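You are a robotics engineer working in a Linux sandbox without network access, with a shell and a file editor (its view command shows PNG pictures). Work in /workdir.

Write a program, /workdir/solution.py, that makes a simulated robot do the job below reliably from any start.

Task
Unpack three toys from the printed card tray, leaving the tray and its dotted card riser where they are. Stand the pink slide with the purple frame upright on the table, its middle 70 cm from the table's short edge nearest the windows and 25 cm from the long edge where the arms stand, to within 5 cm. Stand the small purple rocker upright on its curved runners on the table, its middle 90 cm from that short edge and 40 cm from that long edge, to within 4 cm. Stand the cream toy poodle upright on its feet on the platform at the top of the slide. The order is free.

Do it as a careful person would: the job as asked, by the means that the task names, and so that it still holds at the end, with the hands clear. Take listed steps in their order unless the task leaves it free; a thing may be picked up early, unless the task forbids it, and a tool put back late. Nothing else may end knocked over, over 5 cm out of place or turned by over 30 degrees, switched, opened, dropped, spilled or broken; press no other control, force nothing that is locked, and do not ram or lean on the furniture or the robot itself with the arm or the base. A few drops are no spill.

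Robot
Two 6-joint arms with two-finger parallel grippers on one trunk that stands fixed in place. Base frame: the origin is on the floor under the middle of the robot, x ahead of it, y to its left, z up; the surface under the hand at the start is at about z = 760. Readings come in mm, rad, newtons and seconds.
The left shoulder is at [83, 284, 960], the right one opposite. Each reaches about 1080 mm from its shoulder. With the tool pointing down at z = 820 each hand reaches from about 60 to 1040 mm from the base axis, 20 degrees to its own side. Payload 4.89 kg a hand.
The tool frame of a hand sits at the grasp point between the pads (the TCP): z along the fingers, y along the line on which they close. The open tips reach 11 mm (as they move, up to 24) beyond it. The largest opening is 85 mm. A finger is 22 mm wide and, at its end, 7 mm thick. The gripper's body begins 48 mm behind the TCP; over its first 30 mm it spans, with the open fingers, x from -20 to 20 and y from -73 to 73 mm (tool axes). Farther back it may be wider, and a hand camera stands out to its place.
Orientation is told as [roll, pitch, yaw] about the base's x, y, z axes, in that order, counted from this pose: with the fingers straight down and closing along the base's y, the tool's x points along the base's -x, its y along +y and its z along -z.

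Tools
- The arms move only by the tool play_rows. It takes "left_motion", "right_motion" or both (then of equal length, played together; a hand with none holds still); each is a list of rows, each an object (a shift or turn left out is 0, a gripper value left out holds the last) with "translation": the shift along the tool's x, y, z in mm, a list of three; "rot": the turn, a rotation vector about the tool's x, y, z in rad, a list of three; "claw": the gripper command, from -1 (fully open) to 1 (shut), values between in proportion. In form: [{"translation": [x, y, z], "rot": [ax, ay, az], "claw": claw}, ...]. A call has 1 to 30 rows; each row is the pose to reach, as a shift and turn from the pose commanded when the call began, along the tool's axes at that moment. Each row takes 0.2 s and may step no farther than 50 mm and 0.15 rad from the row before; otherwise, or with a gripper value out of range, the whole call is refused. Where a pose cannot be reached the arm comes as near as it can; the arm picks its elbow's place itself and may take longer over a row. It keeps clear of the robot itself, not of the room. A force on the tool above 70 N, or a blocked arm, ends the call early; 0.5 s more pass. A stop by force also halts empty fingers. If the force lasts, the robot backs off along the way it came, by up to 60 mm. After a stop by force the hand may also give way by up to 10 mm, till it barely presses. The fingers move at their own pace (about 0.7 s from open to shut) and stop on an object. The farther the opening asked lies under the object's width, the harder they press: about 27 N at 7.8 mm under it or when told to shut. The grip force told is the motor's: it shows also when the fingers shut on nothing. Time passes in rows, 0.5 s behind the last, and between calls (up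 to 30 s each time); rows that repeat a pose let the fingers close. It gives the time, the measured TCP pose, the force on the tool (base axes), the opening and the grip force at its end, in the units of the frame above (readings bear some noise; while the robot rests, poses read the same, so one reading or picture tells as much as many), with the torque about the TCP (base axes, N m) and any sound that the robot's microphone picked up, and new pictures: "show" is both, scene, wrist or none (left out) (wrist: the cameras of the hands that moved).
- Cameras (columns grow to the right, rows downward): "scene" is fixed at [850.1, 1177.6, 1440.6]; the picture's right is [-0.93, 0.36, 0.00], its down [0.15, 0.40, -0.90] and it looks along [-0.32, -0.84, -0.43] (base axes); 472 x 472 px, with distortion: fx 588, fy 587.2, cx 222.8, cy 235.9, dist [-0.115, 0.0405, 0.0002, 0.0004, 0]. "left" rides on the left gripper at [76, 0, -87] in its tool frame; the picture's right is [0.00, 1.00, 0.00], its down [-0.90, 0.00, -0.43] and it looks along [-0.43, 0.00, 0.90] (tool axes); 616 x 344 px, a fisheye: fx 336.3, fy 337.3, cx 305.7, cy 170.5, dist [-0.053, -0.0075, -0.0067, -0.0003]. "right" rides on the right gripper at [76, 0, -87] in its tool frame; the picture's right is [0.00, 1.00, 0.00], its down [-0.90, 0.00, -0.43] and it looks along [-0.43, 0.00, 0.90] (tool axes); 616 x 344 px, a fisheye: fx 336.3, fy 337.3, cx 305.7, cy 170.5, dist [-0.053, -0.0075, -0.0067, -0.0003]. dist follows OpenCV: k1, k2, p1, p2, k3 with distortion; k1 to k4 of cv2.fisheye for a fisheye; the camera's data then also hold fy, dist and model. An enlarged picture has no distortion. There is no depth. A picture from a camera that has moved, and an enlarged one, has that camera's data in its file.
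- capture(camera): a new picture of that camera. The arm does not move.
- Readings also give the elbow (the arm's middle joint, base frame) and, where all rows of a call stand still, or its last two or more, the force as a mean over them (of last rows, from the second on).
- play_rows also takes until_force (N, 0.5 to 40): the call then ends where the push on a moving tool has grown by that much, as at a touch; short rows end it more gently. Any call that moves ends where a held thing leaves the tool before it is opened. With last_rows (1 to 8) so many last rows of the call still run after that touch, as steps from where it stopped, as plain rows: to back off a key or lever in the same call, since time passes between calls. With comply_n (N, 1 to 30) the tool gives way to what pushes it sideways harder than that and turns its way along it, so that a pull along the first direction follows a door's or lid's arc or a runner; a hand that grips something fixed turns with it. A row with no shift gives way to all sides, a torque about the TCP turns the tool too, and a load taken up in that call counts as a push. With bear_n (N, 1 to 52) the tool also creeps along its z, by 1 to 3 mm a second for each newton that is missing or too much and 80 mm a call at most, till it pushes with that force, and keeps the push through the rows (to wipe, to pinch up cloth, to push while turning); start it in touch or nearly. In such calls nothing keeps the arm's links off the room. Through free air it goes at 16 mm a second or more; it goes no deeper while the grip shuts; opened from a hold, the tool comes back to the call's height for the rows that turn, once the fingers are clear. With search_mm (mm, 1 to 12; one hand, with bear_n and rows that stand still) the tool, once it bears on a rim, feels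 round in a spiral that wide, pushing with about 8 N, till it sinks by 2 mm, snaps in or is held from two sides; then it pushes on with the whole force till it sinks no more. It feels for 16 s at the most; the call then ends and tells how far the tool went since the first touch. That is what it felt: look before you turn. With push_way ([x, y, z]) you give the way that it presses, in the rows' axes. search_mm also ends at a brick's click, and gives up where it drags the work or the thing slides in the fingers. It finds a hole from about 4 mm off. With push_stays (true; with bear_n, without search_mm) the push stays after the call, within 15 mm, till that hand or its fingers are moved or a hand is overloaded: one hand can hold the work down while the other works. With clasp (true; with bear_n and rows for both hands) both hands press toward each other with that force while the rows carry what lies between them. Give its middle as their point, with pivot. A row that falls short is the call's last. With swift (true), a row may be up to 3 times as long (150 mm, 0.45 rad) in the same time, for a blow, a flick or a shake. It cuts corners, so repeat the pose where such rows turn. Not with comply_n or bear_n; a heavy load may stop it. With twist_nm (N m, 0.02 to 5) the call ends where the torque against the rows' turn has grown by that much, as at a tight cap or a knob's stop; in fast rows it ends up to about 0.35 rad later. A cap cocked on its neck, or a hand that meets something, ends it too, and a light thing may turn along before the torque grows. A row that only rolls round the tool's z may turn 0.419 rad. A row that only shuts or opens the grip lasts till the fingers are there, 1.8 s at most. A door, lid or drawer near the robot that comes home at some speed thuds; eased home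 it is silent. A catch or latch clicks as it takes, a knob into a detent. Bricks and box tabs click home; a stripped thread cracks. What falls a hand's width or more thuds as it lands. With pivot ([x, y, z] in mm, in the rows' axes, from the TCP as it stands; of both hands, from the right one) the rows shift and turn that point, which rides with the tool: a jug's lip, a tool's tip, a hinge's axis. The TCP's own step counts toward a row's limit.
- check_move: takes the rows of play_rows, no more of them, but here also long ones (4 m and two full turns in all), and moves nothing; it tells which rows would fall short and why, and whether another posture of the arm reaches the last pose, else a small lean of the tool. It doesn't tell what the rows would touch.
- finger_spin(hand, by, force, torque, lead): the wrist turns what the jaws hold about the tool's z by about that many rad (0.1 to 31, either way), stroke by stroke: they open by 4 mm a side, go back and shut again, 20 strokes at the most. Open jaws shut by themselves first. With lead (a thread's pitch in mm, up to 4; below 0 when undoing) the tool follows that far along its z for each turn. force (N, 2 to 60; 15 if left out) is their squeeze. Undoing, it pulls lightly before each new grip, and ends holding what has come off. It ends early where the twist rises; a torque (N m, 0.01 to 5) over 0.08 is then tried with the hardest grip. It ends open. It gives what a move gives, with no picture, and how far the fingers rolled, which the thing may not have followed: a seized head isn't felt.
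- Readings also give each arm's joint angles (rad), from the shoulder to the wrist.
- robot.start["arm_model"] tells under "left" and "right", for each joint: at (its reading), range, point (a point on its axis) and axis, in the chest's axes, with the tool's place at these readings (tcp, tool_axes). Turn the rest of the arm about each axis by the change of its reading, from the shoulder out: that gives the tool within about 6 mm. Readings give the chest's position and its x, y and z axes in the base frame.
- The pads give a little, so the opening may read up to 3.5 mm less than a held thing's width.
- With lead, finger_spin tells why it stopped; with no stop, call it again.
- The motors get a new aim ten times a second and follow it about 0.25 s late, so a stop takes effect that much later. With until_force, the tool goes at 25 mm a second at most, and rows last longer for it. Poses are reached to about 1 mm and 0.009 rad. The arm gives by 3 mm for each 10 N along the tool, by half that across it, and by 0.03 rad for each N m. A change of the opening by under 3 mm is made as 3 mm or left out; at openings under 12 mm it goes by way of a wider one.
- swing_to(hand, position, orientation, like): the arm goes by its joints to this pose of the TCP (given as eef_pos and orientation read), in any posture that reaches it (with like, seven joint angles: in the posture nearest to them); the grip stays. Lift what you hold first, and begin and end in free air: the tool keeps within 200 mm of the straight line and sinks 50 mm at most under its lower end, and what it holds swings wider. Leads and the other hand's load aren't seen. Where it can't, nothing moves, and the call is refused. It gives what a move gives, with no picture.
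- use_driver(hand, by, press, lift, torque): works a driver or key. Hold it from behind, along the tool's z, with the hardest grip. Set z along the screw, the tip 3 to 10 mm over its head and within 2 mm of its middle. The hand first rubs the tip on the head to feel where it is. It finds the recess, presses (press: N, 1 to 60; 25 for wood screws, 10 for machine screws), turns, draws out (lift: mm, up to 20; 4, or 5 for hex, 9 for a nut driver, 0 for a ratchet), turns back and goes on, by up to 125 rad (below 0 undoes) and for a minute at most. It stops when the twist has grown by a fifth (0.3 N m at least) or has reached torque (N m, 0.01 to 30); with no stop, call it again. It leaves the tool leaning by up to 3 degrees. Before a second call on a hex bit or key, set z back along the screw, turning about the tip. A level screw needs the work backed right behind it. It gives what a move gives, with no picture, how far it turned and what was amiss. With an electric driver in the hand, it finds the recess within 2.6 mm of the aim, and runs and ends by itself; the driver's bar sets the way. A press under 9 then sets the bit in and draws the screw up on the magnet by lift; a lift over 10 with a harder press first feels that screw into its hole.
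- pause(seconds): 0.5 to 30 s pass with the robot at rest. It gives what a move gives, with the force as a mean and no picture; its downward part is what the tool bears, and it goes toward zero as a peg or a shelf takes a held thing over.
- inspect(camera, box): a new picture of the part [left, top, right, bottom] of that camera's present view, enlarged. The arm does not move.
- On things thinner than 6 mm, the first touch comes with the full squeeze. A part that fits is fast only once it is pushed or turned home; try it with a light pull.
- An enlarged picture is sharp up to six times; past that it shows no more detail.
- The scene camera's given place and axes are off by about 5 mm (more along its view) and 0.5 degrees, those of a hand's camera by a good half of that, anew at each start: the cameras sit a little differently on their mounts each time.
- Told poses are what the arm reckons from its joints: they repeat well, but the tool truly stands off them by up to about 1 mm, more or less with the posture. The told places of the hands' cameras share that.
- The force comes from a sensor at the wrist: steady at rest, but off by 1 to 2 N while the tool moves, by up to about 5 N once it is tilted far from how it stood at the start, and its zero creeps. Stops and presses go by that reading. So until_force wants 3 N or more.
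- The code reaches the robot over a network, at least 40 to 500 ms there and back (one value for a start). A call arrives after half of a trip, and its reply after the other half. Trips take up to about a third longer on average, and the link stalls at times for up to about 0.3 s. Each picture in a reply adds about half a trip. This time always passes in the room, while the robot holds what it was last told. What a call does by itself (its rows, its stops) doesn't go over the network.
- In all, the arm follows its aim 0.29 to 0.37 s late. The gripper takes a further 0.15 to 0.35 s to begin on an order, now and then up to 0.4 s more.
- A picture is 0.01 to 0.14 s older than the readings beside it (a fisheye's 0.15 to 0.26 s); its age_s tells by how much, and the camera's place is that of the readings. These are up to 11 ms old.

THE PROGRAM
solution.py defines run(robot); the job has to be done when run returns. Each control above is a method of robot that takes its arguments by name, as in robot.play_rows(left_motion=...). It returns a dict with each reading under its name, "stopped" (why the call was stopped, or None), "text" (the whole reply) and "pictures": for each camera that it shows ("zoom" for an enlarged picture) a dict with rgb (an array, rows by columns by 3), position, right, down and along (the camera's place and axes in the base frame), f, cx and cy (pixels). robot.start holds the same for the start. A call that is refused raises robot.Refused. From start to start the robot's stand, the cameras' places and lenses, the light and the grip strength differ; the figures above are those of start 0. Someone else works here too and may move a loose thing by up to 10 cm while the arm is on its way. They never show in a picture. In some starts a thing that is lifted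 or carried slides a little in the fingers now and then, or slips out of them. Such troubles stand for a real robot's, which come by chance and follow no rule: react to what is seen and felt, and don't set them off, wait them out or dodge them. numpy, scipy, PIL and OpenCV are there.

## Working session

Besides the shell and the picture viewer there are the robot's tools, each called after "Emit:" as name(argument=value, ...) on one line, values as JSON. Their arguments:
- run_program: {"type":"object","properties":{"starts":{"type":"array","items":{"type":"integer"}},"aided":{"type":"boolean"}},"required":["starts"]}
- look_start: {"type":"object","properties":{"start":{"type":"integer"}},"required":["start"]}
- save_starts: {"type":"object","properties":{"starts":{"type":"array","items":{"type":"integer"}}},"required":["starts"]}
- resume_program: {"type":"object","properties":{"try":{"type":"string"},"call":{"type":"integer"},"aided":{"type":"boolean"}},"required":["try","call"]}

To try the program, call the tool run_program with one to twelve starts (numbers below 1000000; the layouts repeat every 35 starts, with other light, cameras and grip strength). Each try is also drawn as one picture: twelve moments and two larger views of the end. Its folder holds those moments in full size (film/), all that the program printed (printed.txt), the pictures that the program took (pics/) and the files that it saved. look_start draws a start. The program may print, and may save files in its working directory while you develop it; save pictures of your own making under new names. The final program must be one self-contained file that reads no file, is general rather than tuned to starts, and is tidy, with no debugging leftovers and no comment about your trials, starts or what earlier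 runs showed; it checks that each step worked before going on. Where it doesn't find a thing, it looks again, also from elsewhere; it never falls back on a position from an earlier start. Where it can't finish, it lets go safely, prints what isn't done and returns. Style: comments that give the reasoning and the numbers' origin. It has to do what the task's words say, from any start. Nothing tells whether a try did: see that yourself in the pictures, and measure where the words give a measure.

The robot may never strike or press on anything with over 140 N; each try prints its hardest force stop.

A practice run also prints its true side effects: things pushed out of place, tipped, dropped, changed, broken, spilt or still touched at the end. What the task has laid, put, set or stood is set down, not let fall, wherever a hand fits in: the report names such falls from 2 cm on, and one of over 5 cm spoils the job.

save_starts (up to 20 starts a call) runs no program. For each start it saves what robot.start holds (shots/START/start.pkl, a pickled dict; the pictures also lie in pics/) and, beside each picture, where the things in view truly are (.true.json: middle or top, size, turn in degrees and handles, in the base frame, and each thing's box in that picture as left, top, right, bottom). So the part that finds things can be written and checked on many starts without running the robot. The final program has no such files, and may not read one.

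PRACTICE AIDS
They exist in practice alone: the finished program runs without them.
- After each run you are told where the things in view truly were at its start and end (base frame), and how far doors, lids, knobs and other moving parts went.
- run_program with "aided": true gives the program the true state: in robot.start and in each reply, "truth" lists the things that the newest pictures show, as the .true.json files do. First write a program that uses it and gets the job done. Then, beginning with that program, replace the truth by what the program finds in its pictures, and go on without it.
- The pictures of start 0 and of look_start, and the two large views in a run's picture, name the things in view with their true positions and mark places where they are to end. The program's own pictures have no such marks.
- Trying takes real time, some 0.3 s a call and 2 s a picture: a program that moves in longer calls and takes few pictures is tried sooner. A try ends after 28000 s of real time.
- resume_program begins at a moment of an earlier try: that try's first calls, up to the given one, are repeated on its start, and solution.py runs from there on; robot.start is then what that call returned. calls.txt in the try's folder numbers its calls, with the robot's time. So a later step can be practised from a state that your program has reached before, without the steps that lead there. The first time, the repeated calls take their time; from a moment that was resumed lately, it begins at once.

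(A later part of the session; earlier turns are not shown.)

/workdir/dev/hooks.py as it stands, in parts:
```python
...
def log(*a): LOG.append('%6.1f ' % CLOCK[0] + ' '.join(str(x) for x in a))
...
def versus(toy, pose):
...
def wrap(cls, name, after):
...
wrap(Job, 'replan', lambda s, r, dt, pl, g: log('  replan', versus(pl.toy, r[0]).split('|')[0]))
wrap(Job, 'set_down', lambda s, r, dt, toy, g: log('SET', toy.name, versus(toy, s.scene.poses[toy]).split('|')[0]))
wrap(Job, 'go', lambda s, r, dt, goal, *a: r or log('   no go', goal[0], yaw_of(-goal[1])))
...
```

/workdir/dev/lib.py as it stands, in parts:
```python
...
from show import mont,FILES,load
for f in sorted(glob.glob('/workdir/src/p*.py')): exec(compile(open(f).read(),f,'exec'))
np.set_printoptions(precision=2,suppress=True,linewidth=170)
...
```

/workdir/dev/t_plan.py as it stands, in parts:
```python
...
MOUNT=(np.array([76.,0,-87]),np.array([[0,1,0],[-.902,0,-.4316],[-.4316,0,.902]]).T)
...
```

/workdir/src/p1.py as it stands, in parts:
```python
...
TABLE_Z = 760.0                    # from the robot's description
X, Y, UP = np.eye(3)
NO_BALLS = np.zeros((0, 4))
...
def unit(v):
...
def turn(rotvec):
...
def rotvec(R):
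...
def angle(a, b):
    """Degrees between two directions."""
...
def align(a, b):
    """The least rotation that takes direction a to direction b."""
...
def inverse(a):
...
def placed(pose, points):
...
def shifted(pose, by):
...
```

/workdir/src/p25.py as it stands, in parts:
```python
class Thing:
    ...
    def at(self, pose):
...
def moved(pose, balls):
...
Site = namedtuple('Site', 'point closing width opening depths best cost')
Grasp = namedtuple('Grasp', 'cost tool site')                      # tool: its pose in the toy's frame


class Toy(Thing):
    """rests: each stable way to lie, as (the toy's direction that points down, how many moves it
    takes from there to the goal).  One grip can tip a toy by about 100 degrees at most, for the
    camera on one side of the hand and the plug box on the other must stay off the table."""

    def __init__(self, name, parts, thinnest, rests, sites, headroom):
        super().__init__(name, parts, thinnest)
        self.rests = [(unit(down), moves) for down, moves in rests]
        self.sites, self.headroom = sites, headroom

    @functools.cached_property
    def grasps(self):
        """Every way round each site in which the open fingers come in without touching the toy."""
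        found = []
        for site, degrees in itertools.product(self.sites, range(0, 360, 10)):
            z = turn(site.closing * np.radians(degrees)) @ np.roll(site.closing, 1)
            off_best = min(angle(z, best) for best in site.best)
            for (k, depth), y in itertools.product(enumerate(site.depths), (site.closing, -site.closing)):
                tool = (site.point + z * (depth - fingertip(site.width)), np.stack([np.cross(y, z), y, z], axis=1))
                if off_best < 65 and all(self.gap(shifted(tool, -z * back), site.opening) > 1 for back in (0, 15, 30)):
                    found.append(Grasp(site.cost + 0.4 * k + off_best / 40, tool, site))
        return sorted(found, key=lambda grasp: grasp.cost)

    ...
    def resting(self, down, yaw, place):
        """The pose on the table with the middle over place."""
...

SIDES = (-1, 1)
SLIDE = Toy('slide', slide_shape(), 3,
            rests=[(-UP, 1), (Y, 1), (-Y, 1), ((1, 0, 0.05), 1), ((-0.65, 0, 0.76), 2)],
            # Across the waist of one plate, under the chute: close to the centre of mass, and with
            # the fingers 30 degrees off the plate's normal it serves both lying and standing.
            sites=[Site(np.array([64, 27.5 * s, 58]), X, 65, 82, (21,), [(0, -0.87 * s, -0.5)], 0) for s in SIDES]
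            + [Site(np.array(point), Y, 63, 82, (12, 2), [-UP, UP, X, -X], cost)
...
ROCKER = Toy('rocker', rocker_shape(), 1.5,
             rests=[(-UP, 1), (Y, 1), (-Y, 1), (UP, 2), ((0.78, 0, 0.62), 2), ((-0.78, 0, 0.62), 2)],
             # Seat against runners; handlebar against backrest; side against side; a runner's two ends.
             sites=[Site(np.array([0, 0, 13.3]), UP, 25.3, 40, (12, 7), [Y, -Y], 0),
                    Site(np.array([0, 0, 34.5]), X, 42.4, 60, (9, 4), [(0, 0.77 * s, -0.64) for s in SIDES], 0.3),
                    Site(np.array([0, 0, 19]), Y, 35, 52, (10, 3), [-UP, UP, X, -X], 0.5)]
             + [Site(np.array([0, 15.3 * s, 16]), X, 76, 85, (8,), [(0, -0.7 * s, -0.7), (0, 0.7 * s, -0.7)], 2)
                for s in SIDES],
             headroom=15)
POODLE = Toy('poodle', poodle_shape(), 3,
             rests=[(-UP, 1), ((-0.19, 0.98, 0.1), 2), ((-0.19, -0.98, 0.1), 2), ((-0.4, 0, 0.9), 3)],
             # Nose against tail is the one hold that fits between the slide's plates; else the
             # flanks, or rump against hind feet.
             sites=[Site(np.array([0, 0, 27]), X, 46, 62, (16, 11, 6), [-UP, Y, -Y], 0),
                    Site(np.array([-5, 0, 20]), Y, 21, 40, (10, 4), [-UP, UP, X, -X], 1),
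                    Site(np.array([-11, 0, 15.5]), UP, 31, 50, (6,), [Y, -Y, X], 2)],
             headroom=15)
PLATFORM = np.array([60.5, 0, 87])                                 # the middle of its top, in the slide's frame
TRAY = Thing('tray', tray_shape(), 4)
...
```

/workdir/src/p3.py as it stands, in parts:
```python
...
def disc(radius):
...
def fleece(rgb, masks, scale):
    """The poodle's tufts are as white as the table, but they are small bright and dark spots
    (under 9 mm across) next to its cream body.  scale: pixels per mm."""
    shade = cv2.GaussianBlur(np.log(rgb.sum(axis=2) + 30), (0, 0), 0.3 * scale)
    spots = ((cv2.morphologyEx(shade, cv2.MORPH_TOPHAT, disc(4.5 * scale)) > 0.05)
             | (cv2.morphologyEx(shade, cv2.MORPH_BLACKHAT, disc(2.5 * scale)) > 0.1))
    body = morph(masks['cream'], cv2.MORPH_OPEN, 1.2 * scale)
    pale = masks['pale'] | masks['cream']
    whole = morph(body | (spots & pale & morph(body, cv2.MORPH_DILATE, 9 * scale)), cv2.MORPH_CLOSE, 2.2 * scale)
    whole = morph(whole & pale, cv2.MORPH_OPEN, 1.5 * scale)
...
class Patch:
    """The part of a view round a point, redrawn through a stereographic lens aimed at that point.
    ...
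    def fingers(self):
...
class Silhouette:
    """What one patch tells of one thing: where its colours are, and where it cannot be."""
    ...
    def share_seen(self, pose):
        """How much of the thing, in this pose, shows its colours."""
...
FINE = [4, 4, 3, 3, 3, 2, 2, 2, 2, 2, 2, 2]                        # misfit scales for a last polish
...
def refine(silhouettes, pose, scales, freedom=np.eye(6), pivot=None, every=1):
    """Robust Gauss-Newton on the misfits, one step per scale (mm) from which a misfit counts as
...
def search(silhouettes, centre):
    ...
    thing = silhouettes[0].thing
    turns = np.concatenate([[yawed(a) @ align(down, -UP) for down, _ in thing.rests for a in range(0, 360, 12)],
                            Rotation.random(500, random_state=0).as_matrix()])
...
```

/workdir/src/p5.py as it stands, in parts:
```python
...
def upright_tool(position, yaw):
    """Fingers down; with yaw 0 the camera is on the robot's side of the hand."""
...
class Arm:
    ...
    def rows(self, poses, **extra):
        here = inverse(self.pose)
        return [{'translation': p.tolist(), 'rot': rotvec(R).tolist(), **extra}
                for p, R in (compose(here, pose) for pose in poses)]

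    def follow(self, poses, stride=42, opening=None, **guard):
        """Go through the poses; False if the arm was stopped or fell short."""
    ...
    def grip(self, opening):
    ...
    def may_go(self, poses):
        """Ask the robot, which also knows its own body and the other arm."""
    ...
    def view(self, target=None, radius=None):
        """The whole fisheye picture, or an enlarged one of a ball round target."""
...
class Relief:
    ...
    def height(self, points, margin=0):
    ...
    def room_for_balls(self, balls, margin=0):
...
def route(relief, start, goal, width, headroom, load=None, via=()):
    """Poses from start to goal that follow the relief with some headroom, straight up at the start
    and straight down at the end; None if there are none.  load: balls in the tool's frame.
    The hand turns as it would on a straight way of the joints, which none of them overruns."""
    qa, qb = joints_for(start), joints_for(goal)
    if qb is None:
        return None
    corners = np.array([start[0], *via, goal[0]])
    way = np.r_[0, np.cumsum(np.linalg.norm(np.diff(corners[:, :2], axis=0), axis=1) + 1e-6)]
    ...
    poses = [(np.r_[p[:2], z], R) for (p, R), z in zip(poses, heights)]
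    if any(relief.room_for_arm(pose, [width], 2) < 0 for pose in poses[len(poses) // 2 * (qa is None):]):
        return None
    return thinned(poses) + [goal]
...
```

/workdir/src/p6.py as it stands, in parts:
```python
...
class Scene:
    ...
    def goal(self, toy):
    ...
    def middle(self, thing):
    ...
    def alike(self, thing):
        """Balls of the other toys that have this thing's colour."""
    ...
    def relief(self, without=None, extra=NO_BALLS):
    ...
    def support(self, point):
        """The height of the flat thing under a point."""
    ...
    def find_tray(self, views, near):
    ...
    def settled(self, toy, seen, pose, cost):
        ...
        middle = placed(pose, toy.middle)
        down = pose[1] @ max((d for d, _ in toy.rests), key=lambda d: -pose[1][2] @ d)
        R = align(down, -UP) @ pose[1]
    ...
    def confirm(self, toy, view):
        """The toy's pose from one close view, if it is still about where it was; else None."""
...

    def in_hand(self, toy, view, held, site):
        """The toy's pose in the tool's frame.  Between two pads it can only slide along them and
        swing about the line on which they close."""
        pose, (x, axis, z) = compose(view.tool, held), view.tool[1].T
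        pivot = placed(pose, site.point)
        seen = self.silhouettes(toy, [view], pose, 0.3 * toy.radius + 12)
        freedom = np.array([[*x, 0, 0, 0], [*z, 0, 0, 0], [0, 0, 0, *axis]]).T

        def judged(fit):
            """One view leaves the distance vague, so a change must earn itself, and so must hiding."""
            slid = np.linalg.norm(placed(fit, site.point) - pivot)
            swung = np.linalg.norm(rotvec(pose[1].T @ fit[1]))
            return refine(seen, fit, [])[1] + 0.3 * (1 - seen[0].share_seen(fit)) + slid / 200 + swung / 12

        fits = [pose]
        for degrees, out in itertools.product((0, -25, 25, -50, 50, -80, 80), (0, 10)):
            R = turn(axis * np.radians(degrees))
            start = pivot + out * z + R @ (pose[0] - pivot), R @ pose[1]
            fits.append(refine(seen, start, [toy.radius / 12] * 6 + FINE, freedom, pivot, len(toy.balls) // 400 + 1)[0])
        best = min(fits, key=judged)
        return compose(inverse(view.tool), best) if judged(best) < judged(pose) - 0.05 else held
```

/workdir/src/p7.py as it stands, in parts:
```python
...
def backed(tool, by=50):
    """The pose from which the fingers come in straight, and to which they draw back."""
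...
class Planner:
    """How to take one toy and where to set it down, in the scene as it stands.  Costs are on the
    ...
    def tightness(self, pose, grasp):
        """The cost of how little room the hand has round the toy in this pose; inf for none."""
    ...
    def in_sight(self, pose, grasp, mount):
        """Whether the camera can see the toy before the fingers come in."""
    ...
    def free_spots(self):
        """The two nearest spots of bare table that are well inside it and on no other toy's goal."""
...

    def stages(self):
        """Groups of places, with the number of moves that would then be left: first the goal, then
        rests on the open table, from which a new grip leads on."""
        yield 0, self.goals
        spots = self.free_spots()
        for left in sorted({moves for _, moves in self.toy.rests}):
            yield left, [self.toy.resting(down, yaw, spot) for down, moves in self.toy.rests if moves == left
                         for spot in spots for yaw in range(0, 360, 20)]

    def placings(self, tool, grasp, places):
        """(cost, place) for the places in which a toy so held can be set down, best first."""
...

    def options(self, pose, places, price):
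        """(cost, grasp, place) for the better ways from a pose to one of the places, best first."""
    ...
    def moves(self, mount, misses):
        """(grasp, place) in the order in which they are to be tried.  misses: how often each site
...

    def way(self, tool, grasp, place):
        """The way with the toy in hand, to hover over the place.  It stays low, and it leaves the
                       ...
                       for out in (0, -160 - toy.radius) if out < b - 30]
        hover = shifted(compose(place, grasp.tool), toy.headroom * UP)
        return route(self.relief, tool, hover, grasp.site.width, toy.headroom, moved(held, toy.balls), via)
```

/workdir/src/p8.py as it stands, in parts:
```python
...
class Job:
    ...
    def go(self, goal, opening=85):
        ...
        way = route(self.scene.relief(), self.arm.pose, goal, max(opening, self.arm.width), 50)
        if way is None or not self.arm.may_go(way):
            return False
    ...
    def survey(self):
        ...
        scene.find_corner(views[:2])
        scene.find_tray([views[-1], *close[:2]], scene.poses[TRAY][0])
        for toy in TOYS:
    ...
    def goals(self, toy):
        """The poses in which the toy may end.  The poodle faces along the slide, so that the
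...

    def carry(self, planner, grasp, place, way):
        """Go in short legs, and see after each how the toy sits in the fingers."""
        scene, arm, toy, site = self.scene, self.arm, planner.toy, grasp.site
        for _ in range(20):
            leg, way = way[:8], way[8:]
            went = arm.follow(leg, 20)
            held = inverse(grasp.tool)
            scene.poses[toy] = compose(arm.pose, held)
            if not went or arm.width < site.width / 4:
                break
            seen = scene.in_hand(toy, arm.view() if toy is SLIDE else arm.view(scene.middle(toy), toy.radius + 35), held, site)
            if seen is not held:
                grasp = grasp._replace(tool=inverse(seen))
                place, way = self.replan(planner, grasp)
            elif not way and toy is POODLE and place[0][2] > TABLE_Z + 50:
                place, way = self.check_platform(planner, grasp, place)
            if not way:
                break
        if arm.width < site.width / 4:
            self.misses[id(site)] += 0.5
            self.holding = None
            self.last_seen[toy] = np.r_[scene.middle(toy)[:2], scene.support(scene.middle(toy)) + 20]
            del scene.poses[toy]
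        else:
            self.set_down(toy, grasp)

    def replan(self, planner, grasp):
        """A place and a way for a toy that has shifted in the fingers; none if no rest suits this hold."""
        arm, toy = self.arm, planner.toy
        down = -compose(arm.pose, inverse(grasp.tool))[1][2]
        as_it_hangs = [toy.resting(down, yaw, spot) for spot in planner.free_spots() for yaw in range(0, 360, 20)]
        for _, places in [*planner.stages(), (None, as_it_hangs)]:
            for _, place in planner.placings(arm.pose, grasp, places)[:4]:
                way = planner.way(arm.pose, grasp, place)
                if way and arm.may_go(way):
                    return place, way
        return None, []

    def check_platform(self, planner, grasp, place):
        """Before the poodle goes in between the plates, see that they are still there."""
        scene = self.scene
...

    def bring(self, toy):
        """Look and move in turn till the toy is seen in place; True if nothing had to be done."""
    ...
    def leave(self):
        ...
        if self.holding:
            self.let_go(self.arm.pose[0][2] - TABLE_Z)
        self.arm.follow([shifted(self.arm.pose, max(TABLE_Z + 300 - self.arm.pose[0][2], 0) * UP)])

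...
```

View /tmp/m.png

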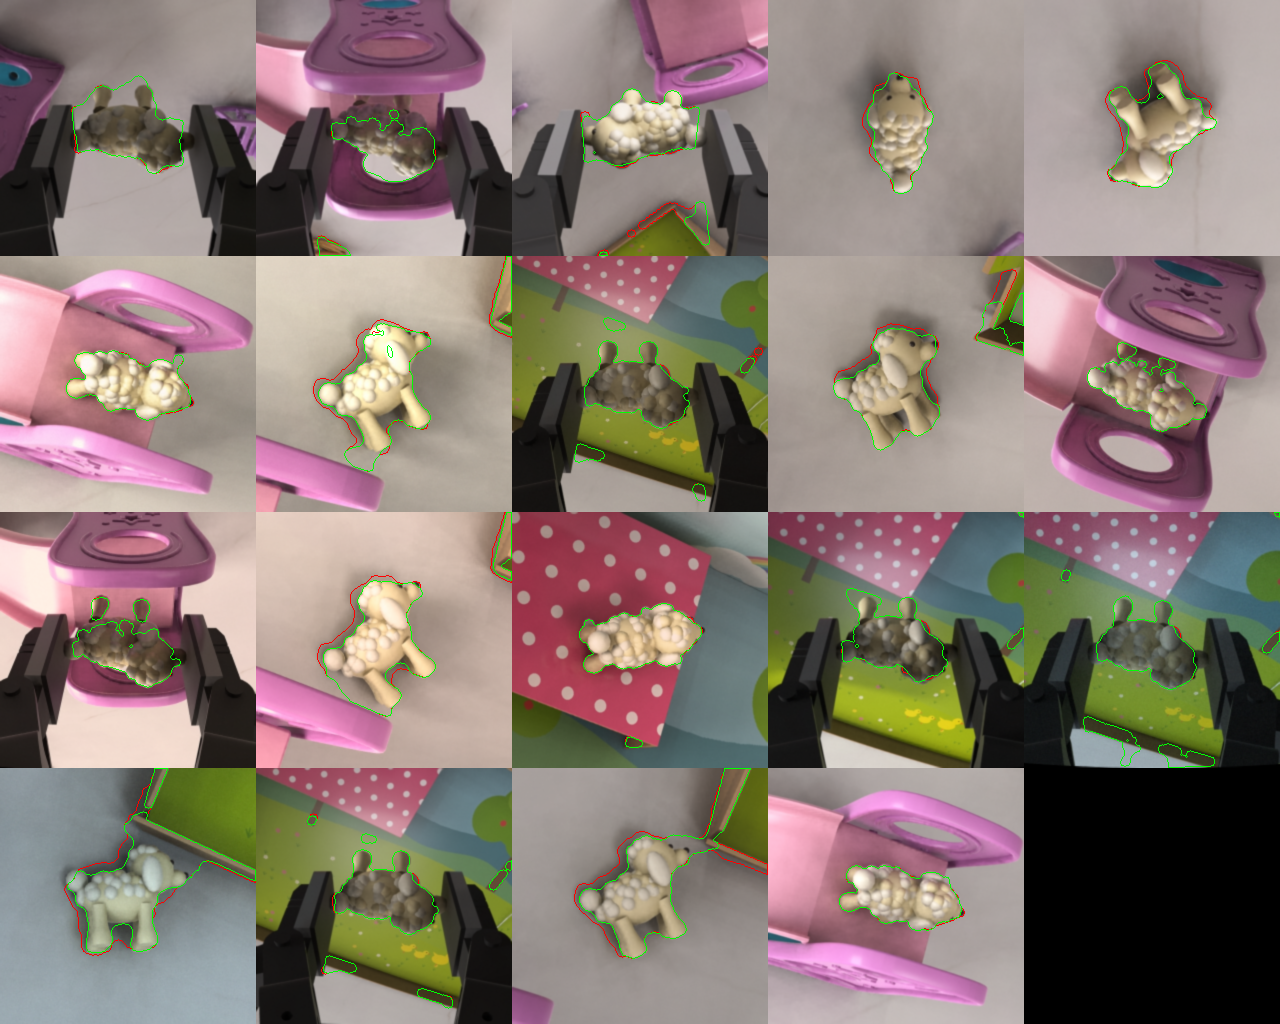

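```bash
cd /workdir; python3 - <<'EOF'
def sub(p,a,b):
    p='/workdir/src/'+p; s=open(p).read(); assert s.count(a)==1,(p,a,s.count(a)); open(p,'w').write(s.replace(a,b))
sub('p3.py','''    """The poodle's tufts are as white as the table, but they are small bright and dark spots
    (under 9 mm across) next to its cream body.  scale: pixels per mm."""''','''    """The poodle's tufts are as white as the table, but they are small bright spots (under 9 mm
    across) next to its cream body.  scale: pixels per mm."""''')
sub('p3.py','''    spots = ((cv2.morphologyEx(shade, cv2.MORPH_TOPHAT, disc(4.5 * scale)) > 0.05)
             | (cv2.morphologyEx(shade, cv2.MORPH_BLACKHAT, disc(2.5 * scale)) > 0.1))
''','''    spots = cv2.morphologyEx(shade, cv2.MORPH_TOPHAT, disc(4.5 * scale)) > 0.05
''')
sub('p25.py',"z = turn(site.closing * np.radians(degrees)) @ np.roll(site.closing, 1)","z = turn(site.closing * np.radians(degrees)) @ unit(np.cross(site.closing, site.best[0]))")
sub('p25.py','''             # Nose against tail is the one hold that fits between the slide's plates; else the
             # flanks, or rump against hind feet.
''','''             # Nose against tail is the one hold that fits between the slide's plates; else the
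             # flanks, or rump against hind feet.  On its side the poodle lies 11 degrees aslant with
             # its tail 6 mm off the table: the last sites are level then, with the pads' corners on it.
''')
sub('p25.py','''                    Site(np.array([-11, 0, 15.5]), UP, 31, 50, (6,), [Y, -Y, X], 2)],''','''                    Site(np.array([-11, 0, 15.5]), UP, 31, 50, (6,), [Y, -Y, X], 2)]
             + [Site(np.array([0, -3.5 * s, 23]), unit([0.98, 0.19 * s, 0]), 45.5, 62, (6, 5, 4), [(-0.17, 0.9 * s, -0.42)], 1)
                for s in SIDES],''')
sub('p5.py','''        here = inverse(self.pose)
        return [{'translation': p.tolist(), 'rot': rotvec(R).tolist(), **extra}
                for p, R in (compose(here, pose) for pose in poses)]
''','''        rows, w, here = [], np.zeros(3), inverse(self.pose)
        for p, R in (compose(here, pose) for pose in poses):
            short = rotvec(R)                                      # past half a turn, keep turning the same way
            w = min(short, short - 2 * np.pi * unit(short), key=lambda other: np.linalg.norm(other - w))
            rows.append({'translation': p.tolist(), 'rot': w.tolist(), **extra})
        return rows
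''')
s=open('/workdir/src/p6.py').read(); a=s.index("    def in_hand(")
s=s[:a]+'''    def in_hand(self, toy, view, held, site):
        """The toy's pose in the tool's frame; held itself unless it has plainly shifted.  Between
        two pads it can only slide along them and swing about the line on which they close."""
        pose, (x, axis, z) = compose(view.tool, held), view.tool[1].T
        pivot = placed(pose, site.point)
        patch = Patch(view, placed(pose, toy.middle), 1.4 * toy.radius + 12, self.white)
        # Against the glow of the slide, no other toy's outline is to be trusted.
        behind = SLIDE.at(self.poses[SLIDE]) + [0, 0, 0, 6] if toy is not SLIDE and SLIDE in self.poses else NO_BALLS
        seen = [Silhouette(patch, toy, NO_BALLS, np.vstack([self.alike(toy), behind]), toy.at(pose))]
        freedom = np.array([[*x, 0, 0, 0], [*z, 0, 0, 0], [0, 0, 0, *axis]]).T

        def change(fit):
            return placed(fit, site.point) - pivot, np.linalg.norm(rotvec(pose[1].T @ fit[1]))

        def judged(fit):
            """One view leaves the distance vague, so a change must earn itself, and so must hiding;
            and nothing slides up into the hand."""
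            slid, swung = change(fit)
            return (refine(seen, fit, [])[1] + 0.3 * (1 - seen[0].share_seen(fit))
                    + np.linalg.norm(slid) / toy.radius / 6 + max(-slid @ z - 2, 0) / 30 + swung / 12)

        fits = [pose]
        for degrees, out in itertools.product((0, -25, 25, -50, 50, -80, 80), (0, toy.radius / 4)):
            R = turn(axis * np.radians(degrees))
            start = pivot + out * z + R @ (pose[0] - pivot), R @ pose[1]
            fits.append(refine(seen, start, [toy.radius / 12] * 6 + FINE, freedom, pivot, len(toy.balls) // 400 + 1)[0])
        best = min(fits, key=judged)
        slid, swung = change(best)
        # The touch at the set-down takes up smaller shifts, and all three toys right themselves from 12 degrees.
        if (np.linalg.norm(slid) > 8 or swung > 0.21) and judged(best) < judged(pose) - 0.06 and seen[0].share_seen(best) > 0.4:
            return compose(inverse(view.tool), best)
        return held
'''
open('/workdir/src/p6.py','w').write(s)
sub('p7.py','''        hover = shifted(compose(place, grasp.tool), toy.headroom * UP)
        return route(self.relief, tool, hover, grasp.site.width, toy.headroom, moved(held, toy.balls), via)
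''','''        hover = shifted(compose(place, grasp.tool), toy.headroom * UP)
        return route(self.relief, tool, hover, grasp.site.width, toy.headroom, moved(held, toy.balls), via)[:-1]
''')
sub('p5.py','''    if qb is None:
        return None
    corners''','''    if qb is None:
        return []
    corners''')
sub('p5.py','''poses[len(poses) // 2 * (qa is None):]):
        return None''','''poses[len(poses) // 2 * (qa is None):]):
        return []''')
sub('p5.py',"and straight down at the end; None if there are none.","and straight down at the end; none if there is no way.")
sub('p8.py',"if way is None or not self.arm.may_go(way):","if not (way and self.arm.may_go(way)):")
sub('p8.py',"scene.find_tray([views[-1], *close[:2]], scene.poses[TRAY][0])","scene.find_tray(views[-2:], scene.middle(TRAY))")
s=open('/workdir/src/p8.py').read(); a=s.index("    def carry("); b=s.index("    def bring(")
s=s[:a]+'''    def carry(self, planner, grasp, place, way):
        """Lift, go in short legs, and see after each how the toy sits in the fingers."""
        scene, arm, toy, site = self.scene, self.arm, planner.toy, grasp.site
        for legs in range(40):
            length = 6 if legs else 1
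            went, way, held = arm.follow(way[:length], 20), way[length:], inverse(grasp.tool)
            scene.poses[toy] = compose(arm.pose, held)
            if arm.width < site.width / 4:                         # it has slipped out
                self.misses[id(site)] += 0.5
                self.last_seen[toy] = np.r_[scene.middle(toy)[:2], scene.support(scene.middle(toy)) + 20]
                self.holding = None
                del scene.poses[toy]
                return
            seen = scene.in_hand(toy, arm.view() if toy is SLIDE else arm.view(scene.middle(toy), toy.radius + 35), held, site)
            if not went or legs > 15:                              # settle for the nearest bare table
                planner.goals = []
            if seen is not held or not went:
                grasp = grasp._replace(tool=inverse(seen))
                place, way = self.replan(planner, grasp)
            if not way and place is not None and place is not None and scene.support(placed(place, toy.middle)) > TABLE_Z + 50:
                if self.platform_stands(place) and self.lower(toy, grasp, strict=True):
                    break
                # The slide may now be anywhere within 10 cm: keep over all that and stand the poodle aside.
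                anywhere = [*scene.middle(SLIDE)[:2], TABLE_Z + 138 - 200, 200]
                planner.goals, planner.relief = [], scene.relief(toy, anywhere)
                place, way = self.replan(planner, grasp)
            if not way:
                self.lower(toy, grasp)
                break
        scene.poses[toy] = compose(arm.pose, inverse(grasp.tool))
        self.last_seen[toy] = scene.middle(toy)
        self.let_go()

    def replan(self, planner, grasp):
        """A new place and the way there.  If no rest suits the hold, the toy is put down as it hangs."""
        arm, toy = self.arm, planner.toy
        now = compose(arm.pose, inverse(grasp.tool))
        as_it_hangs = [shifted(now, (spot - placed(now, toy.middle)) * [1, 1, 0] - UP * (now[0][2] - TABLE_Z))
                       for spot in planner.free_spots()]
        fitting = (place for _, places in planner.stages() for _, place in planner.placings(arm.pose, grasp, places)[:4])
        for place in itertools.chain(fitting, as_it_hangs):
            way = planner.way(arm.pose, grasp, place)
            if way and arm.may_go(way):
                return place, way
        return None, []

    def platform_stands(self, place):
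        seen = self.scene.confirm(SLIDE, self.arm.view())
        return seen is not None and np.linalg.norm(placed(seen, PLATFORM) - place[0]) < 7

    def lower(self, toy, grasp, strict=False):
        """Down till the toy bears on something; strict: go back up unless that is at the right height."""
        arm, start = self.arm, self.arm.pose
        drop = self.scene.relief(toy).room_for_balls(toy.at(compose(start, inverse(grasp.tool))))
        touched = self.feel_down(drop + (8 if strict else 30))
        if strict and not (touched and start[0][2] - arm.pose[0][2] > drop - 14):
            arm.follow([start], 15)
            return False
        return True

    def feel_down(self, depth):
        """Rows of 1.5 mm keep the push at the touch near 10 N, in spite of the arm's lag."""
        return not self.arm.follow([shifted(self.arm.pose, -depth * UP)], 1.5, until_force=4)

    def let_go(self):
        self.arm.grip(min(max(self.holding.opening, self.arm.width + 14), 85))
        self.holding = None
        self.arm.follow([backed(self.arm.pose)], 12)

'''+s[b:]
s=s.replace("if not way and place is not None and place is not None and","if not way and place is not None and")
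s=s.replace('''            self.let_go(self.arm.pose[0][2] - TABLE_Z)
''','''            self.feel_down(self.arm.pose[0][2] - TABLE_Z)
            self.let_go()
''')
open('/workdir/src/p8.py','w').write(s)
p='/workdir/dev/hooks.py'; s=open(p).read()
s=s.replace("wrap(Job, 'set_down', lambda s, r, dt, toy, g: log('SET', toy.name, versus(toy, s.scene.poses[toy]).split('|')[0]))","wrap(Job, 'lower', lambda s, r, dt, toy, g: log('SET', toy.name, r, versus(toy, compose(s.arm.pose, inverse(g.tool))).split('|')[0]))")
open(p,'w').write(s)
EOF
cd dev; cat > t_p2.py <<'EOF'
from t_plan import *
sc=scene([0,0,0]); sc.poses[SLIDE]=SLIDE.resting(-UP,45,sc.goal(SLIDE)); sc.poses[ROCKER]=ROCKER.resting(-UP,60,sc.goal(ROCKER))
import sys
for toy in (POODLE,ROCKER,SLIDE):
  keep=sc.poses[toy]
  for k,(down,m) in enumerate(toy.rests):
    for y in (0,90,180,270):
        sc.poses[toy]=toy.resting(down,y,np.array([480,-30,760.]) if toy is not SLIDE else np.array([500,-150,760.])); t0=time.time(); seq=[]
        for it in range(4):
            pl=Planner(sc,toy,goals(sc,toy)); ok=False
            for g,place in pl.moves(MOUNT,collections.Counter()):
                tool=compose(sc.poses[toy],g.tool); w=pl.way(tool,g,place)
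                wi=route(sc.relief(),upright_tool(tool[0]+[0,-50,250],0),backed(tool),g.site.opening,40)
                if w and wi: ok=True; break
            if not ok: seq.append('NONE'); break
            done=any(place is p for p in pl.goals)
            seq.append('s%d c%.1f e%d>%d t%.1f/%.1f %s'%([id(s) for s in toy.sites].index(id(g.site)),g.cost,90-angle(tool[1][:,2],-UP),90-angle(place[1]@g.tool[1][:,2],-UP),pl.tightness(sc.poses[toy],g),pl.tightness(place,g),'GOAL' if done else (-place[1][2]).round(1))); sc.poses[toy]=place
            if done: break
        print(toy.name,k,y,' | '.join(seq),'%.0fs'%(time.time()-t0),flush=True)
  sc.poses[toy]=keep
EOF
timeout 560 python3 t_p2.py
```

```text
poodle 0 0 s0 c0.4 e90>90 t0.0/0.2 GOAL 1s
poodle 0 90 s0 c0.4 e90>90 t0.0/0.2 GOAL 1s
poodle 0 180 s0 c0.4 e90>90 t0.0/0.2 GOAL 1s
poodle 0 270 s0 c0.4 e90>90 t0.0/0.2 GOAL 1s
poodle 1 0 s4 c1.8 e89>89 t0.0/0.0 [-0.2  1.   0.1] | s4 c1.0 e59>24 t0.6/0.0 [-0. -0. -1.] | s0 c0.4 e90>90 t0.0/0.2 GOAL 9s
poodle 1 90 s4 c1.8 e89>89 t1.0/0.0 [-0.2  1.   0.1] | s4 c1.5 e79>79 t0.2/0.2 [-0.2  1.   0.1] | s4 c1.5 e79>79 t0.2/0.2 [-0.2  1.   0.1] | s4 c1.5 e79>79 t0.2/0.2 [-0.2  1.   0.1] 6s
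poodle 1 180 s4 c1.8 e89>89 t0.0/0.0 [-0.2  1.   0.1] | s4 c1.0 e59>24 t0.6/0.0 [-0. -0. -1.] | s0 c0.4 e90>90 t0.0/0.2 GOAL 11s
poodle 1 270 s4 c1.0 e59>24 t0.6/0.0 [-0. -0. -1.] | s0 c0.4 e90>90 t0.0/0.2 GOAL 9s
poodle 2 0 s3 c1.5 e79>79 t0.2/0.2 [-0.2 -1.   0.1] | s3 c1.0 e59>24 t0.6/0.0 [-0. -0. -1.] | s0 c0.4 e90>90 t0.0/0.2 GOAL 11s
poodle 2 90 s3 c1.5 e79>79 t0.2/0.2 [-0.2 -1.   0.1] | s3 c1.0 e59>24 t0.6/0.0 [-0. -0. -1.] | s0 c0.4 e90>90 t0.0/0.2 GOAL 10s
poodle 2 180 s3 c2.0 e80>80 t1.1/0.2 [-0.2 -1.   0.1] | s3 c1.0 e59>24 t0.6/0.0 [-0. -0. -1.] | s0 c0.4 e90>90 t0.0/0.2 GOAL 12s
poodle 2 270 s3 c1.8 e89>89 t0.0/0.0 [-0.2 -1.   0.1] | s3 c1.0 e59>24 t1.1/0.0 [-0. -0. -1.] | s0 c0.4 e90>90 t0.0/0.2 GOAL 12s
poodle 3 0 s1 c1.4 e66>66 t0.0/0.0 [-0.4 -0.   0.9] | s1 c1.4 e66>66 t0.0/0.0 [-0.4 -0.   0.9] | s1 c1.4 e66>66 t0.0/0.0 [-0.4 -0.   0.9] | s1 c1.4 e66>66 t0.0/0.0 [-0.4 -0.   0.9] 6s
poodle 3 90 s1 c1.8 e83>83 t0.3/0.3 [-0.4 -0.   0.9] | s1 c1.4 e66>66 t0.0/0.0 [-0.4 -0.   0.9] | s1 c1.4 e66>66 t0.0/0.0 [-0.4 -0.   0.9] | s1 c1.4 e66>66 t0.0/0.0 [-0.4 -0.   0.9] 6s
poodle 3 180 s1 c1.4 e66>66 t0.0/0.0 [-0.4 -0.   0.9] | s1 c1.2 e76>76 t0.5/0.5 [-0.4 -0.   0.9] | s1 c1.2 e76>76 t0.5/0.5 [-0.4 -0.   0.9] | s1 c1.2 e76>76 t0.5/0.5 [-0.4 -0.   0.9] 6s
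poodle 3 270 s1 c1.5 e86>86 t0.3/0.3 [-0.4 -0.   0.9] | s1 c1.4 e66>66 t0.0/0.0 [-0.4 -0.   0.9] | s1 c1.4 e66>66 t0.0/0.0 [-0.4 -0.   0.9] | s1 c1.4 e66>66 t0.0/0.0 [-0.4 -0.   0.9] 6s
rocker 0 0 s2 c0.5 e90>90 t0.0/0.0 GOAL 1s
rocker 0 90 s1 c0.3 e40>40 t0.0/0.0 GOAL 1s
rocker 0 180 s2 c0.5 e90>90 t0.0/0.0 GOAL 1s
rocker 0 270 s1 c0.3 e39>39 t0.0/0.0 GOAL 1s
rocker 1 0 s0 c0.0 e90>90 t0.3/0.3 [-0.  1. -0.] | s1 c0.7 e49>40 t0.0/0.0 GOAL 4s
rocker 1 90 s3 c2.2 e54>35 t1.7/0.7 GOAL 1s
rocker 1 180 s0 c0.0 e90>90 t0.3/0.3 [-0.  1. -0.] | s1 c0.7 e49>40 t0.0/0.0 GOAL 4s
rocker 1 270 s1 c0.7 e49>40 t0.0/0.0 GOAL 1s
rocker 2 0 s0 c0.0 e90>90 t0.3/0.3 [-0. -1. -0.] | s1 c0.7 e50>39 t0.0/0.0 GOAL 4s
rocker 2 90 s1 c0.7 e50>39 t0.0/0.0 GOAL 1s
rocker 2 180 s0 c0.0 e90>90 t0.3/0.3 [-0. -1. -0.] | s1 c0.7 e50>39 t0.0/0.0 GOAL 4s
rocker 2 270 s4 c2.2 e55>35 t1.7/0.7 GOAL 1s
rocker 3 0 s2 c0.5 e90>90 t0.5/0.0 [0. 0. 1.] | s2 c0.5 e90>90 t0.0/0.0 [0. 0. 1.] | s2 c0.5 e90>90 t0.0/0.0 [0. 0. 1.] | s2 c0.5 e90>90 t0.0/0.0 [0. 0. 1.] 7s
rocker 3 90 s2 c0.5 e90>90 t0.0/0.0 [0. 0. 1.] | s2 c0.5 e90>90 t0.0/0.0 [0. 0. 1.] | s2 c0.5 e90>90 t0.0/0.0 [0. 0. 1.] | s2 c0.5 e90>90 t0.0/0.0 [0. 0. 1.] 7s
rocker 3 180 s2 c0.5 e90>90 t0.5/0.0 [0. 0. 1.] | s2 c0.5 e90>90 t0.0/0.0 [0. 0. 1.] | s2 c0.5 e90>90 t0.0/0.0 [0. 0. 1.] | s2 c0.5 e90>90 t0.0/0.0 [0. 0. 1.] 7s
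rocker 3 270 s2 c0.5 e90>90 t0.0/0.0 [0. 0. 1.] | s2 c0.5 e90>90 t0.0/0.0 [0. 0. 1.] | s2 c0.5 e90>90 t0.0/0.0 [0. 0. 1.] | s2 c0.5 e90>90 t0.0/0.0 [0. 0. 1.] 7s
rocker 4 0 s2 c0.5 e51>51 t0.0/0.0 [ 0.8 -0.   0.6] | s2 c0.5 e51>51 t0.0/0.0 [ 0.8 -0.   0.6] | s2 c0.5 e51>51 t0.0/0.0 [ 0.8 -0.   0.6] | s2 c0.5 e51>51 t0.0/0.0 [ 0.8 -0.   0.6] 5s
rocker 4 90 s2 c1.2 e68>68 t0.0/0.0 [ 0.8 -0.   0.6] | s2 c0.5 e51>51 t0.0/0.0 [ 0.8 -0.   0.6] | s2 c0.5 e51>51 t0.0/0.0 [ 0.8 -0.   0.6] | s2 c0.5 e51>51 t0.0/0.0 [ 0.8 -0.   0.6] 5s
rocker 4 180 s2 c0.5 e38>38 t0.0/0.0 [ 0.8 -0.   0.6] | s2 c0.5 e38>38 t0.0/0.0 [ 0.8 -0.   0.6] | s2 c0.5 e38>38 t0.0/0.0 [ 0.8 -0.   0.6] | s2 c0.5 e38>38 t0.0/0.0 [ 0.8 -0.   0.6] 6s
rocker 4 270 s2 c1.0 e71>71 t0.0/0.0 [ 0.8 -0.   0.6] | s2 c0.5 e51>51 t0.0/0.0 [ 0.8 -0.   0.6] | s2 c0.5 e51>51 t0.0/0.0 [ 0.8 -0.   0.6] | s2 c0.5 e51>51 t0.0/0.0 [ 0.8 -0.   0.6] 5s
rocker 5 0 s2 c0.5 e38>38 t0.0/0.0 [-0.8 -0.   0.6] | s2 c0.5 e51>51 t0.0/0.0 [-0.8 -0.   0.6] | s2 c0.5 e51>51 t0.0/0.0 [-0.8 -0.   0.6] | s2 c0.5 e51>51 t0.0/0.0 [-0.8 -0.   0.6] 5s
rocker 5 90 s2 c1.0 e71>71 t0.0/0.0 [-0.8 -0.   0.6] | s2 c0.5 e51>51 t0.0/0.0 [-0.8 -0.   0.6] | s2 c0.5 e51>51 t0.0/0.0 [-0.8 -0.   0.6] | s2 c0.5 e51>51 t0.0/0.0 [-0.8 -0.   0.6] 5s
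rocker 5 180 s2 c0.5 e51>51 t0.0/0.0 [-0.8 -0.   0.6] | s2 c0.5 e51>51 t0.0/0.0 [-0.8 -0.   0.6] | s2 c0.5 e51>51 t0.0/0.0 [-0.8 -0.   0.6] | s2 c0.5 e51>51 t0.0/0.0 [-0.8 -0.   0.6] 5s
rocker 5 270 s2 c1.2 e68>68 t0.0/0.0 [-0.8 -0.   0.6] | s2 c0.5 e51>51 t0.0/0.0 [-0.8 -0.   0.6] | s2 c0.5 e51>51 t0.0/0.0 [-0.8 -0.   0.6] | s2 c0.5 e51>51 t0.0/0.0 [-0.8 -0.   0.6] 4s
slide 0 0 s1 c0.0 e29>29 t0.0/0.0 GOAL 1s
slide 0 90 s0 c0.0 e29>29 t0.0/0.0 GOAL 1s
slide 0 180 s1 c0.0 e29>29 t0.0/0.0 GOAL 1s
slide 0 270 s1 c0.0 e29>29 t0.0/0.0 GOAL 1s
slide 1 0 s0 c0.0 e60>29 t0.0/0.0 GOAL 1s
slide 1 90 s0 c0.0 e60>29 t0.0/0.0 GOAL 1s
slide 1 180 s0 c0.0 e60>29 t0.0/0.0 GOAL 1s
slide 1 270 s0 c0.0 e60>29 t0.0/0.0 GOAL 0s
slide 2 0 s1 c0.0 e60>29 t0.0/0.0 GOAL 1s
slide 2 90 s1 c0.0 e60>29 t0.0/0.0 GOAL 1s
slide 2 180 s1 c0.0 e60>29 t0.0/0.0 GOAL 1s
slide 2 270 s1 c0.0 e60>29 t0.0/0.0 GOAL 1s
slide 3 0 s2 c2.3 e57>30 t0.0/0.0 GOAL 1s
slide 3 90 s2 c2.3 e27>59 t0.0/0.0 GOAL 1s
slide 3 180 s2 c2.3 e57>30 t0.0/0.0 GOAL 1s
slide 3 270 s2 c2.3 e27>59 t0.0/0.0 GOAL 1s
slide 4 0 s2 c1.9 e40>40 t0.0/0.0 [-0.6 -0.   0.8] | s2 c1.9 e40>40 t0.0/0.0 [-0.6 -0.   0.8] | s2 c1.9 e40>40 t0.0/0.0 [-0.6 -0.   0.8] | s2 c1.9 e40>40 t0.0/0.0 [-0.6 -0.   0.8] 4s
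slide 4 90 s2 c1.9 e40>40 t0.0/0.0 [-0.6 -0.   0.8] | s2 c1.9 e40>40 t0.0/0.0 [-0.6 -0.   0.8] | s2 c1.9 e40>40 t0.0/0.0 [-0.6 -0.   0.8] | s2 c1.9 e40>40 t0.0/0.0 [-0.6 -0.   0.8] 4s
slide 4 180 s2 c1.9 e40>40 t0.0/0.0 [-0.6 -0.   0.8] | s2 c1.9 e40>40 t0.0/0.0 [-0.6 -0.   0.8] | s2 c1.9 e40>40 t0.0/0.0 [-0.6 -0.   0.8] | s2 c1.9 e40>40 t0.0/0.0 [-0.6 -0.   0.8] 3s
slide 4 270 s2 c1.9 e40>40 t0.0/0.0 [-0.6 -0.   0.8] | s2 c1.9 e40>40 t0.0/0.0 [-0.6 -0.   0.8] | s2 c1.9 e40>40 t0.0/0.0 [-0.6 -0.   0.8] | s2 c1.9 e40>40 t0.0/0.0 [-0.6 -0.   0.8] 4s
```

```bash
cd /workdir; python3 - <<'EOF'
def sub(p,a,b):
    p='/workdir/src/'+p; s=open(p).read(); assert s.count(a)==1,(p,a,s.count(a)); open(p,'w').write(s.replace(a,b))
s=open('/workdir/src/p25.py').read()
a=s.index('class Toy(Thing):'); b=s.index('    @functools.cached_property')
s=s[:a]+'''class Toy(Thing):
    """Each stable way to lie is told as the toy's direction that then points down.  stages: those
    from which one move leads to the goal, then those from which it takes two.  One grip can tip a
    toy by about 100 degrees at most, for the camera on one side of the hand and the plug box on
    the other must stay off the table.  So a toy on its back is first leant by 42 degrees, past the
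    30 at which it tips, and let roll onto its side."""

    def __init__(self, name, parts, thinnest, stages, backs, sites, headroom):
        super().__init__(name, parts, thinnest)
        self.rests = unit([*itertools.chain(*stages), *backs])
        self.stages = [*map(unit, stages), unit([unit(down) + 0.9 * s * Y for down in backs for s in SIDES])]
        self.sites, self.headroom = sites, headroom

'''+s[b:]
s=s.replace("SIDES = (-1, 1)\n","")
s=s.replace("Grasp = namedtuple('Grasp', 'cost tool site')                      # tool: its pose in the toy's frame\n","Grasp = namedtuple('Grasp', 'cost tool site')                      # tool: its pose in the toy's frame\nSIDES = (-1, 1)\n")
open('/workdir/src/p25.py','w').write(s)
sub('p25.py',"rests=[(-UP, 1), (Y, 1), (-Y, 1), ((1, 0, 0.05), 1), ((-0.65, 0, 0.76), 2)],","stages=[[-UP, Y, -Y]], backs=[(1, 0, 0.05), (-0.65, 0, 0.76)],")
sub('p25.py',"rests=[(-UP, 1), (Y, 1), (-Y, 1), (UP, 2), ((0.78, 0, 0.62), 2), ((-0.78, 0, 0.62), 2)],","stages=[[-UP, Y, -Y]], backs=[UP, (0.78, 0, 0.62), (-0.78, 0, 0.62)],")
sub('p25.py',"rests=[(-UP, 1), ((-0.19, 0.98, 0.1), 2), ((-0.19, -0.98, 0.1), 2), ((-0.4, 0, 0.9), 3)],","stages=[[-UP], [(-0.19, 0.98 * s, 0.1) for s in SIDES]], backs=[(-0.4, 0, 0.9)],")
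sub('p25.py',"side against side; a runner's two ends.","side against side.")
sub('p25.py','''[-UP, UP, X, -X], 0.5)]
             + [Site(np.array([0, 15.3 * s, 16]), X, 76, 85, (8,), [(0, -0.7 * s, -0.7), (0, 0.7 * s, -0.7)], 2)
                for s in SIDES],''','''[-UP, UP, X, -X], 0.5)],''')
sub('p3.py',"for down, _ in thing.rests for a","for down in thing.rests for a")
sub('p6.py',"down = pose[1] @ max((d for d, _ in toy.rests), key=lambda d: -pose[1][2] @ d)","down = pose[1] @ max(toy.rests, key=lambda d: -pose[1][2] @ d)")
s=open('/workdir/src/p7.py').read()
a=s.index('    def stages(self):'); b=s.index('    def placings(')
s=s[:a]+'''    def stages(self):
        """Groups of places: first the goal, then rests on the open table, from which a new grip leads on."""
        spots = self.free_spots()
        return [self.goals] + [[self.toy.resting(down, yaw, spot) for down in stage for spot in spots for yaw in range(0, 360, 20)]
                               for stage in self.toy.stages]

'''+s[b:]
a=s.index('    def options('); b=s.index('    def way(')
s=s[:a]+'''    def options(self, pose, places, price, mount):
        """(cost, grasp, place) for the ways from a pose to the places with the better grasps, best first."""
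        found, least, grasps = [], np.inf, 0
        for grasp in sorted(self.toy.grasps, key=price):
            if grasps == 6 or price(grasp) > least:
                break
            cost = price(grasp) + self.tightness(pose, grasp)
            if cost < np.inf and self.in_sight(pose, grasp, mount):
                placings = self.placings(compose(pose, grasp.tool), grasp, places)
                found += [(cost + more, grasp, place) for more, place in placings]
                if placings:
                    least, grasps = min(least, cost + placings[0][0]), grasps + 1
        return sorted(found, key=lambda f: f[0])

    def moves(self, mount, misses):
        """(grasp, place) in the order in which they are to be tried.  A stage short of the goal
        also costs what the move on from it will.  misses: how often each site has failed."""
        pose, stages, waiting = self.scene.poses[self.toy], self.stages(), []

        def price(grasp):
            return grasp.cost + 0.7 * misses[id(grasp.site)]

        for k, places in enumerate(stages):
            onward, found = {}, []
            for cost, grasp, place in self.options(pose, places, price, mount):
                if 0 < k < len(stages) - 1 and stages[k - 1]:
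                    if id(place) not in onward:
                        onward[id(place)] = self.options(place, stages[k - 1][::2], price, mount)
                    if not onward[id(place)]:
                        continue
                    cost += onward[id(place)][0][0]
                found.append((cost + k ** 2, grasp, place))
                if len(found) == 12:
                    break
            waiting = sorted(waiting + found, key=lambda f: f[0])
            while waiting and (waiting[0][0] < 2.5 * (k + 1) or k == len(stages) - 1):
                yield waiting.pop(0)[1:]

'''+s[b:]
open('/workdir/src/p7.py','w').write(s)
sub('p8.py',"for _, places in planner.stages() for","for places in planner.stages() for")
s=open('/workdir/dev/t_p2.py').read()
s=s.replace("for k,(down,m) in enumerate(toy.rests):","for k,down in enumerate(toy.rests):").replace("; sc.poses[toy]=place\n","; sc.poses[toy]=place\n            d=-place[1][2]\n            if max(toy.rests@d)<.99: n=max([r for r in toy.rests if abs(r[1])>.9],key=lambda r:r@d); R=align(place[1]@n,-UP)@place[1]; sc.poses[toy]=toy.resting(n,yaw(R@align(n,-UP).T),placed(place,toy.middle))\n").replace("for y in (0,90,180,270):","for y in (0,120,240):").replace("for toy in (POODLE,ROCKER,SLIDE):","for toy in [{'p':POODLE,'r':ROCKER,'s':SLIDE}[c] for c in sys.argv[1]]:")
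open('/workdir/dev/t_p2.py','w').write(s)
EOF
cd dev; export OMP_NUM_THREADS=1; (timeout 500 python3 t_p2.py p > /tmp/a.txt 2>&1 &  timeout 500 python3 t_p2.py rs > /tmp/b.txt 2>&1; wait); cat /tmp/a.txt /tmp/b.txt
```

```text
poodle 0 0 s0 c0.0 e90>90 t0.0/0.7 GOAL 0s
poodle 0 120 s0 c0.8 e90>90 t0.7/0.0 GOAL 1s
poodle 0 240 s0 c0.0 e90>90 t0.0/0.7 GOAL 0s
poodle 1 0 s3 c1.5 e79>79 t0.2/0.2 [-0.2 -1.   0.1] | s3 c1.0 e59>24 t0.6/0.0 [-0. -0. -1.] | s0 c0.0 e90>90 t0.0/0.7 GOAL 7s
poodle 1 120 s3 c1.9 e39>44 t0.7/0.0 [-0. -0. -1.] | s0 c0.0 e90>90 t0.0/0.7 GOAL 6s
poodle 1 240 s3 c1.5 e79>79 t0.2/0.2 [-0.2 -1.   0.1] | s3 c1.0 e59>24 t0.6/0.0 [-0. -0. -1.] | s0 c0.0 e90>90 t0.0/0.7 GOAL 10s
poodle 2 0 s4 c1.8 e89>89 t0.0/0.0 [-0.2  1.   0.1] | s4 c1.0 e59>24 t0.6/0.0 [-0. -0. -1.] | s0 c0.0 e90>90 t0.0/0.7 GOAL 7s
poodle 2 120 NONE 1s
poodle 2 240 s4 c1.5 e79>79 t0.2/0.2 [-0.2  1.   0.1] | s4 c1.0 e59>24 t0.6/0.0 [-0. -0. -1.] | s0 c0.0 e90>90 t0.0/0.7 GOAL 7s
poodle 3 0 NONE 3s
poodle 3 120 NONE 2s
poodle 3 240 NONE 3s
rocker 0 0 s2 c0.5 e90>90 t0.0/0.0 GOAL 1s
rocker 0 120 s1 c0.3 e40>40 t0.0/0.0 GOAL 1s
rocker 0 240 s2 c0.5 e90>90 t1.0/0.0 GOAL 1s
rocker 1 0 s0 c0.0 e90>90 t0.3/0.3 [-0.  1. -0.] | s1 c0.7 e49>40 t0.0/0.0 GOAL 3s
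rocker 1 120 s0 c0.0 e90>90 t0.3/0.3 [-0.  1. -0.] | s1 c0.7 e49>40 t0.0/0.0 GOAL 4s
rocker 1 240 s1 c1.0 e79>79 t0.1/0.1 [-0.  1. -0.] | s1 c0.7 e49>40 t0.0/0.0 GOAL 3s
rocker 2 0 s0 c0.0 e90>90 t0.3/0.3 [-0. -1. -0.] | s1 c0.7 e50>39 t0.0/0.0 GOAL 4s
rocker 2 120 s1 c0.7 e50>39 t0.0/0.0 GOAL 1s
rocker 2 240 s0 c0.0 e90>90 t0.3/0.3 [-0. -1. -0.] | s1 c0.7 e50>39 t0.0/0.0 GOAL 3s
rocker 3 0 s2 c0.9 e90>48 t0.2/0.4 [-0.   0.7  0.7] | s1 c0.7 e49>40 t0.0/0.0 GOAL 4s
rocker 3 120 s2 c0.9 e90>48 t0.0/0.4 [-0.  -0.7  0.7] | s1 c0.7 e50>39 t0.0/0.0 GOAL 4s
rocker 3 240 s2 c0.9 e90>48 t0.0/0.4 [-0.   0.7  0.7] | s1 c0.7 e49>40 t0.0/0.0 GOAL 4s
rocker 4 0 s2 c0.9 e51>35 t0.0/0.6 [ 0.6 -0.7  0.5] | s0 c0.0 e90>90 t0.3/0.3 [-0. -1. -0.] | s1 c0.7 e50>39 t0.0/0.0 GOAL 6s
rocker 4 120 s2 c1.1 e61>40 t0.0/0.4 [0.6 0.7 0.5] | s1 c0.9 e59>30 t0.0/0.0 GOAL 2s
rocker 4 240 s2 c0.9 e51>35 t0.0/0.6 [ 0.6 -0.7  0.5] | s0 c0.0 e90>90 t0.3/0.3 [-0. -1. -0.] | s1 c0.9 e60>29 t0.0/0.0 GOAL 7s
rocker 5 0 s2 c0.9 e38>48 t0.0/0.4 [-0.  -0.7  0.7] | s1 c0.7 e50>39 t0.0/0.0 GOAL 3s
rocker 5 120 s2 c1.4 e71>44 t0.0/0.1 [-0.6 -0.7  0.5] | s0 c0.0 e90>90 t0.3/0.3 [-0. -1. -0.] | s1 c0.9 e60>29 t0.0/0.0 GOAL 6s
rocker 5 240 s2 c0.9 e38>48 t0.0/0.4 [-0.  -0.7  0.7] | s1 c0.7 e50>39 t0.0/0.0 GOAL 3s
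slide 0 0 s1 c0.0 e29>29 t0.0/0.0 GOAL 1s
slide 0 120 s0 c0.0 e29>29 t0.0/0.0 GOAL 0s
slide 0 240 s1 c0.0 e29>29 t0.0/0.0 GOAL 1s
slide 1 0 s0 c0.0 e60>29 t0.0/0.0 GOAL 1s
slide 1 120 s0 c0.0 e60>29 t0.0/0.0 GOAL 0s
slide 1 240 s0 c0.0 e60>29 t0.0/0.0 GOAL 1s
slide 2 0 s1 c0.0 e60>29 t0.0/0.0 GOAL 1s
slide 2 120 s1 c0.0 e60>29 t0.0/0.0 GOAL 1s
slide 2 240 s1 c0.0 e60>29 t0.0/0.0 GOAL 1s
slide 3 0 s2 c2.3 e57>30 t0.0/0.0 GOAL 2s
slide 3 120 s2 c2.3 e57>30 t0.0/0.0 GOAL 2s
slide 3 240 s2 c2.3 e27>59 t0.0/0.0 GOAL 2s
slide 4 0 s3 c2.4 e40>28 t0.0/0.0 [-0.5  0.7  0.6] | s0 c0.0 e60>29 t0.0/0.0 GOAL 3s
slide 4 120 s3 c2.4 e40>28 t0.0/0.0 [-0.5 -0.7  0.6] | s1 c0.0 e60>29 t0.0/0.0 GOAL 2s
slide 4 240 s3 c2.4 e40>28 t0.0/0.0 [-0.5  0.7  0.6] | s0 c0.0 e60>29 t0.0/0.0 GOAL 2s
```

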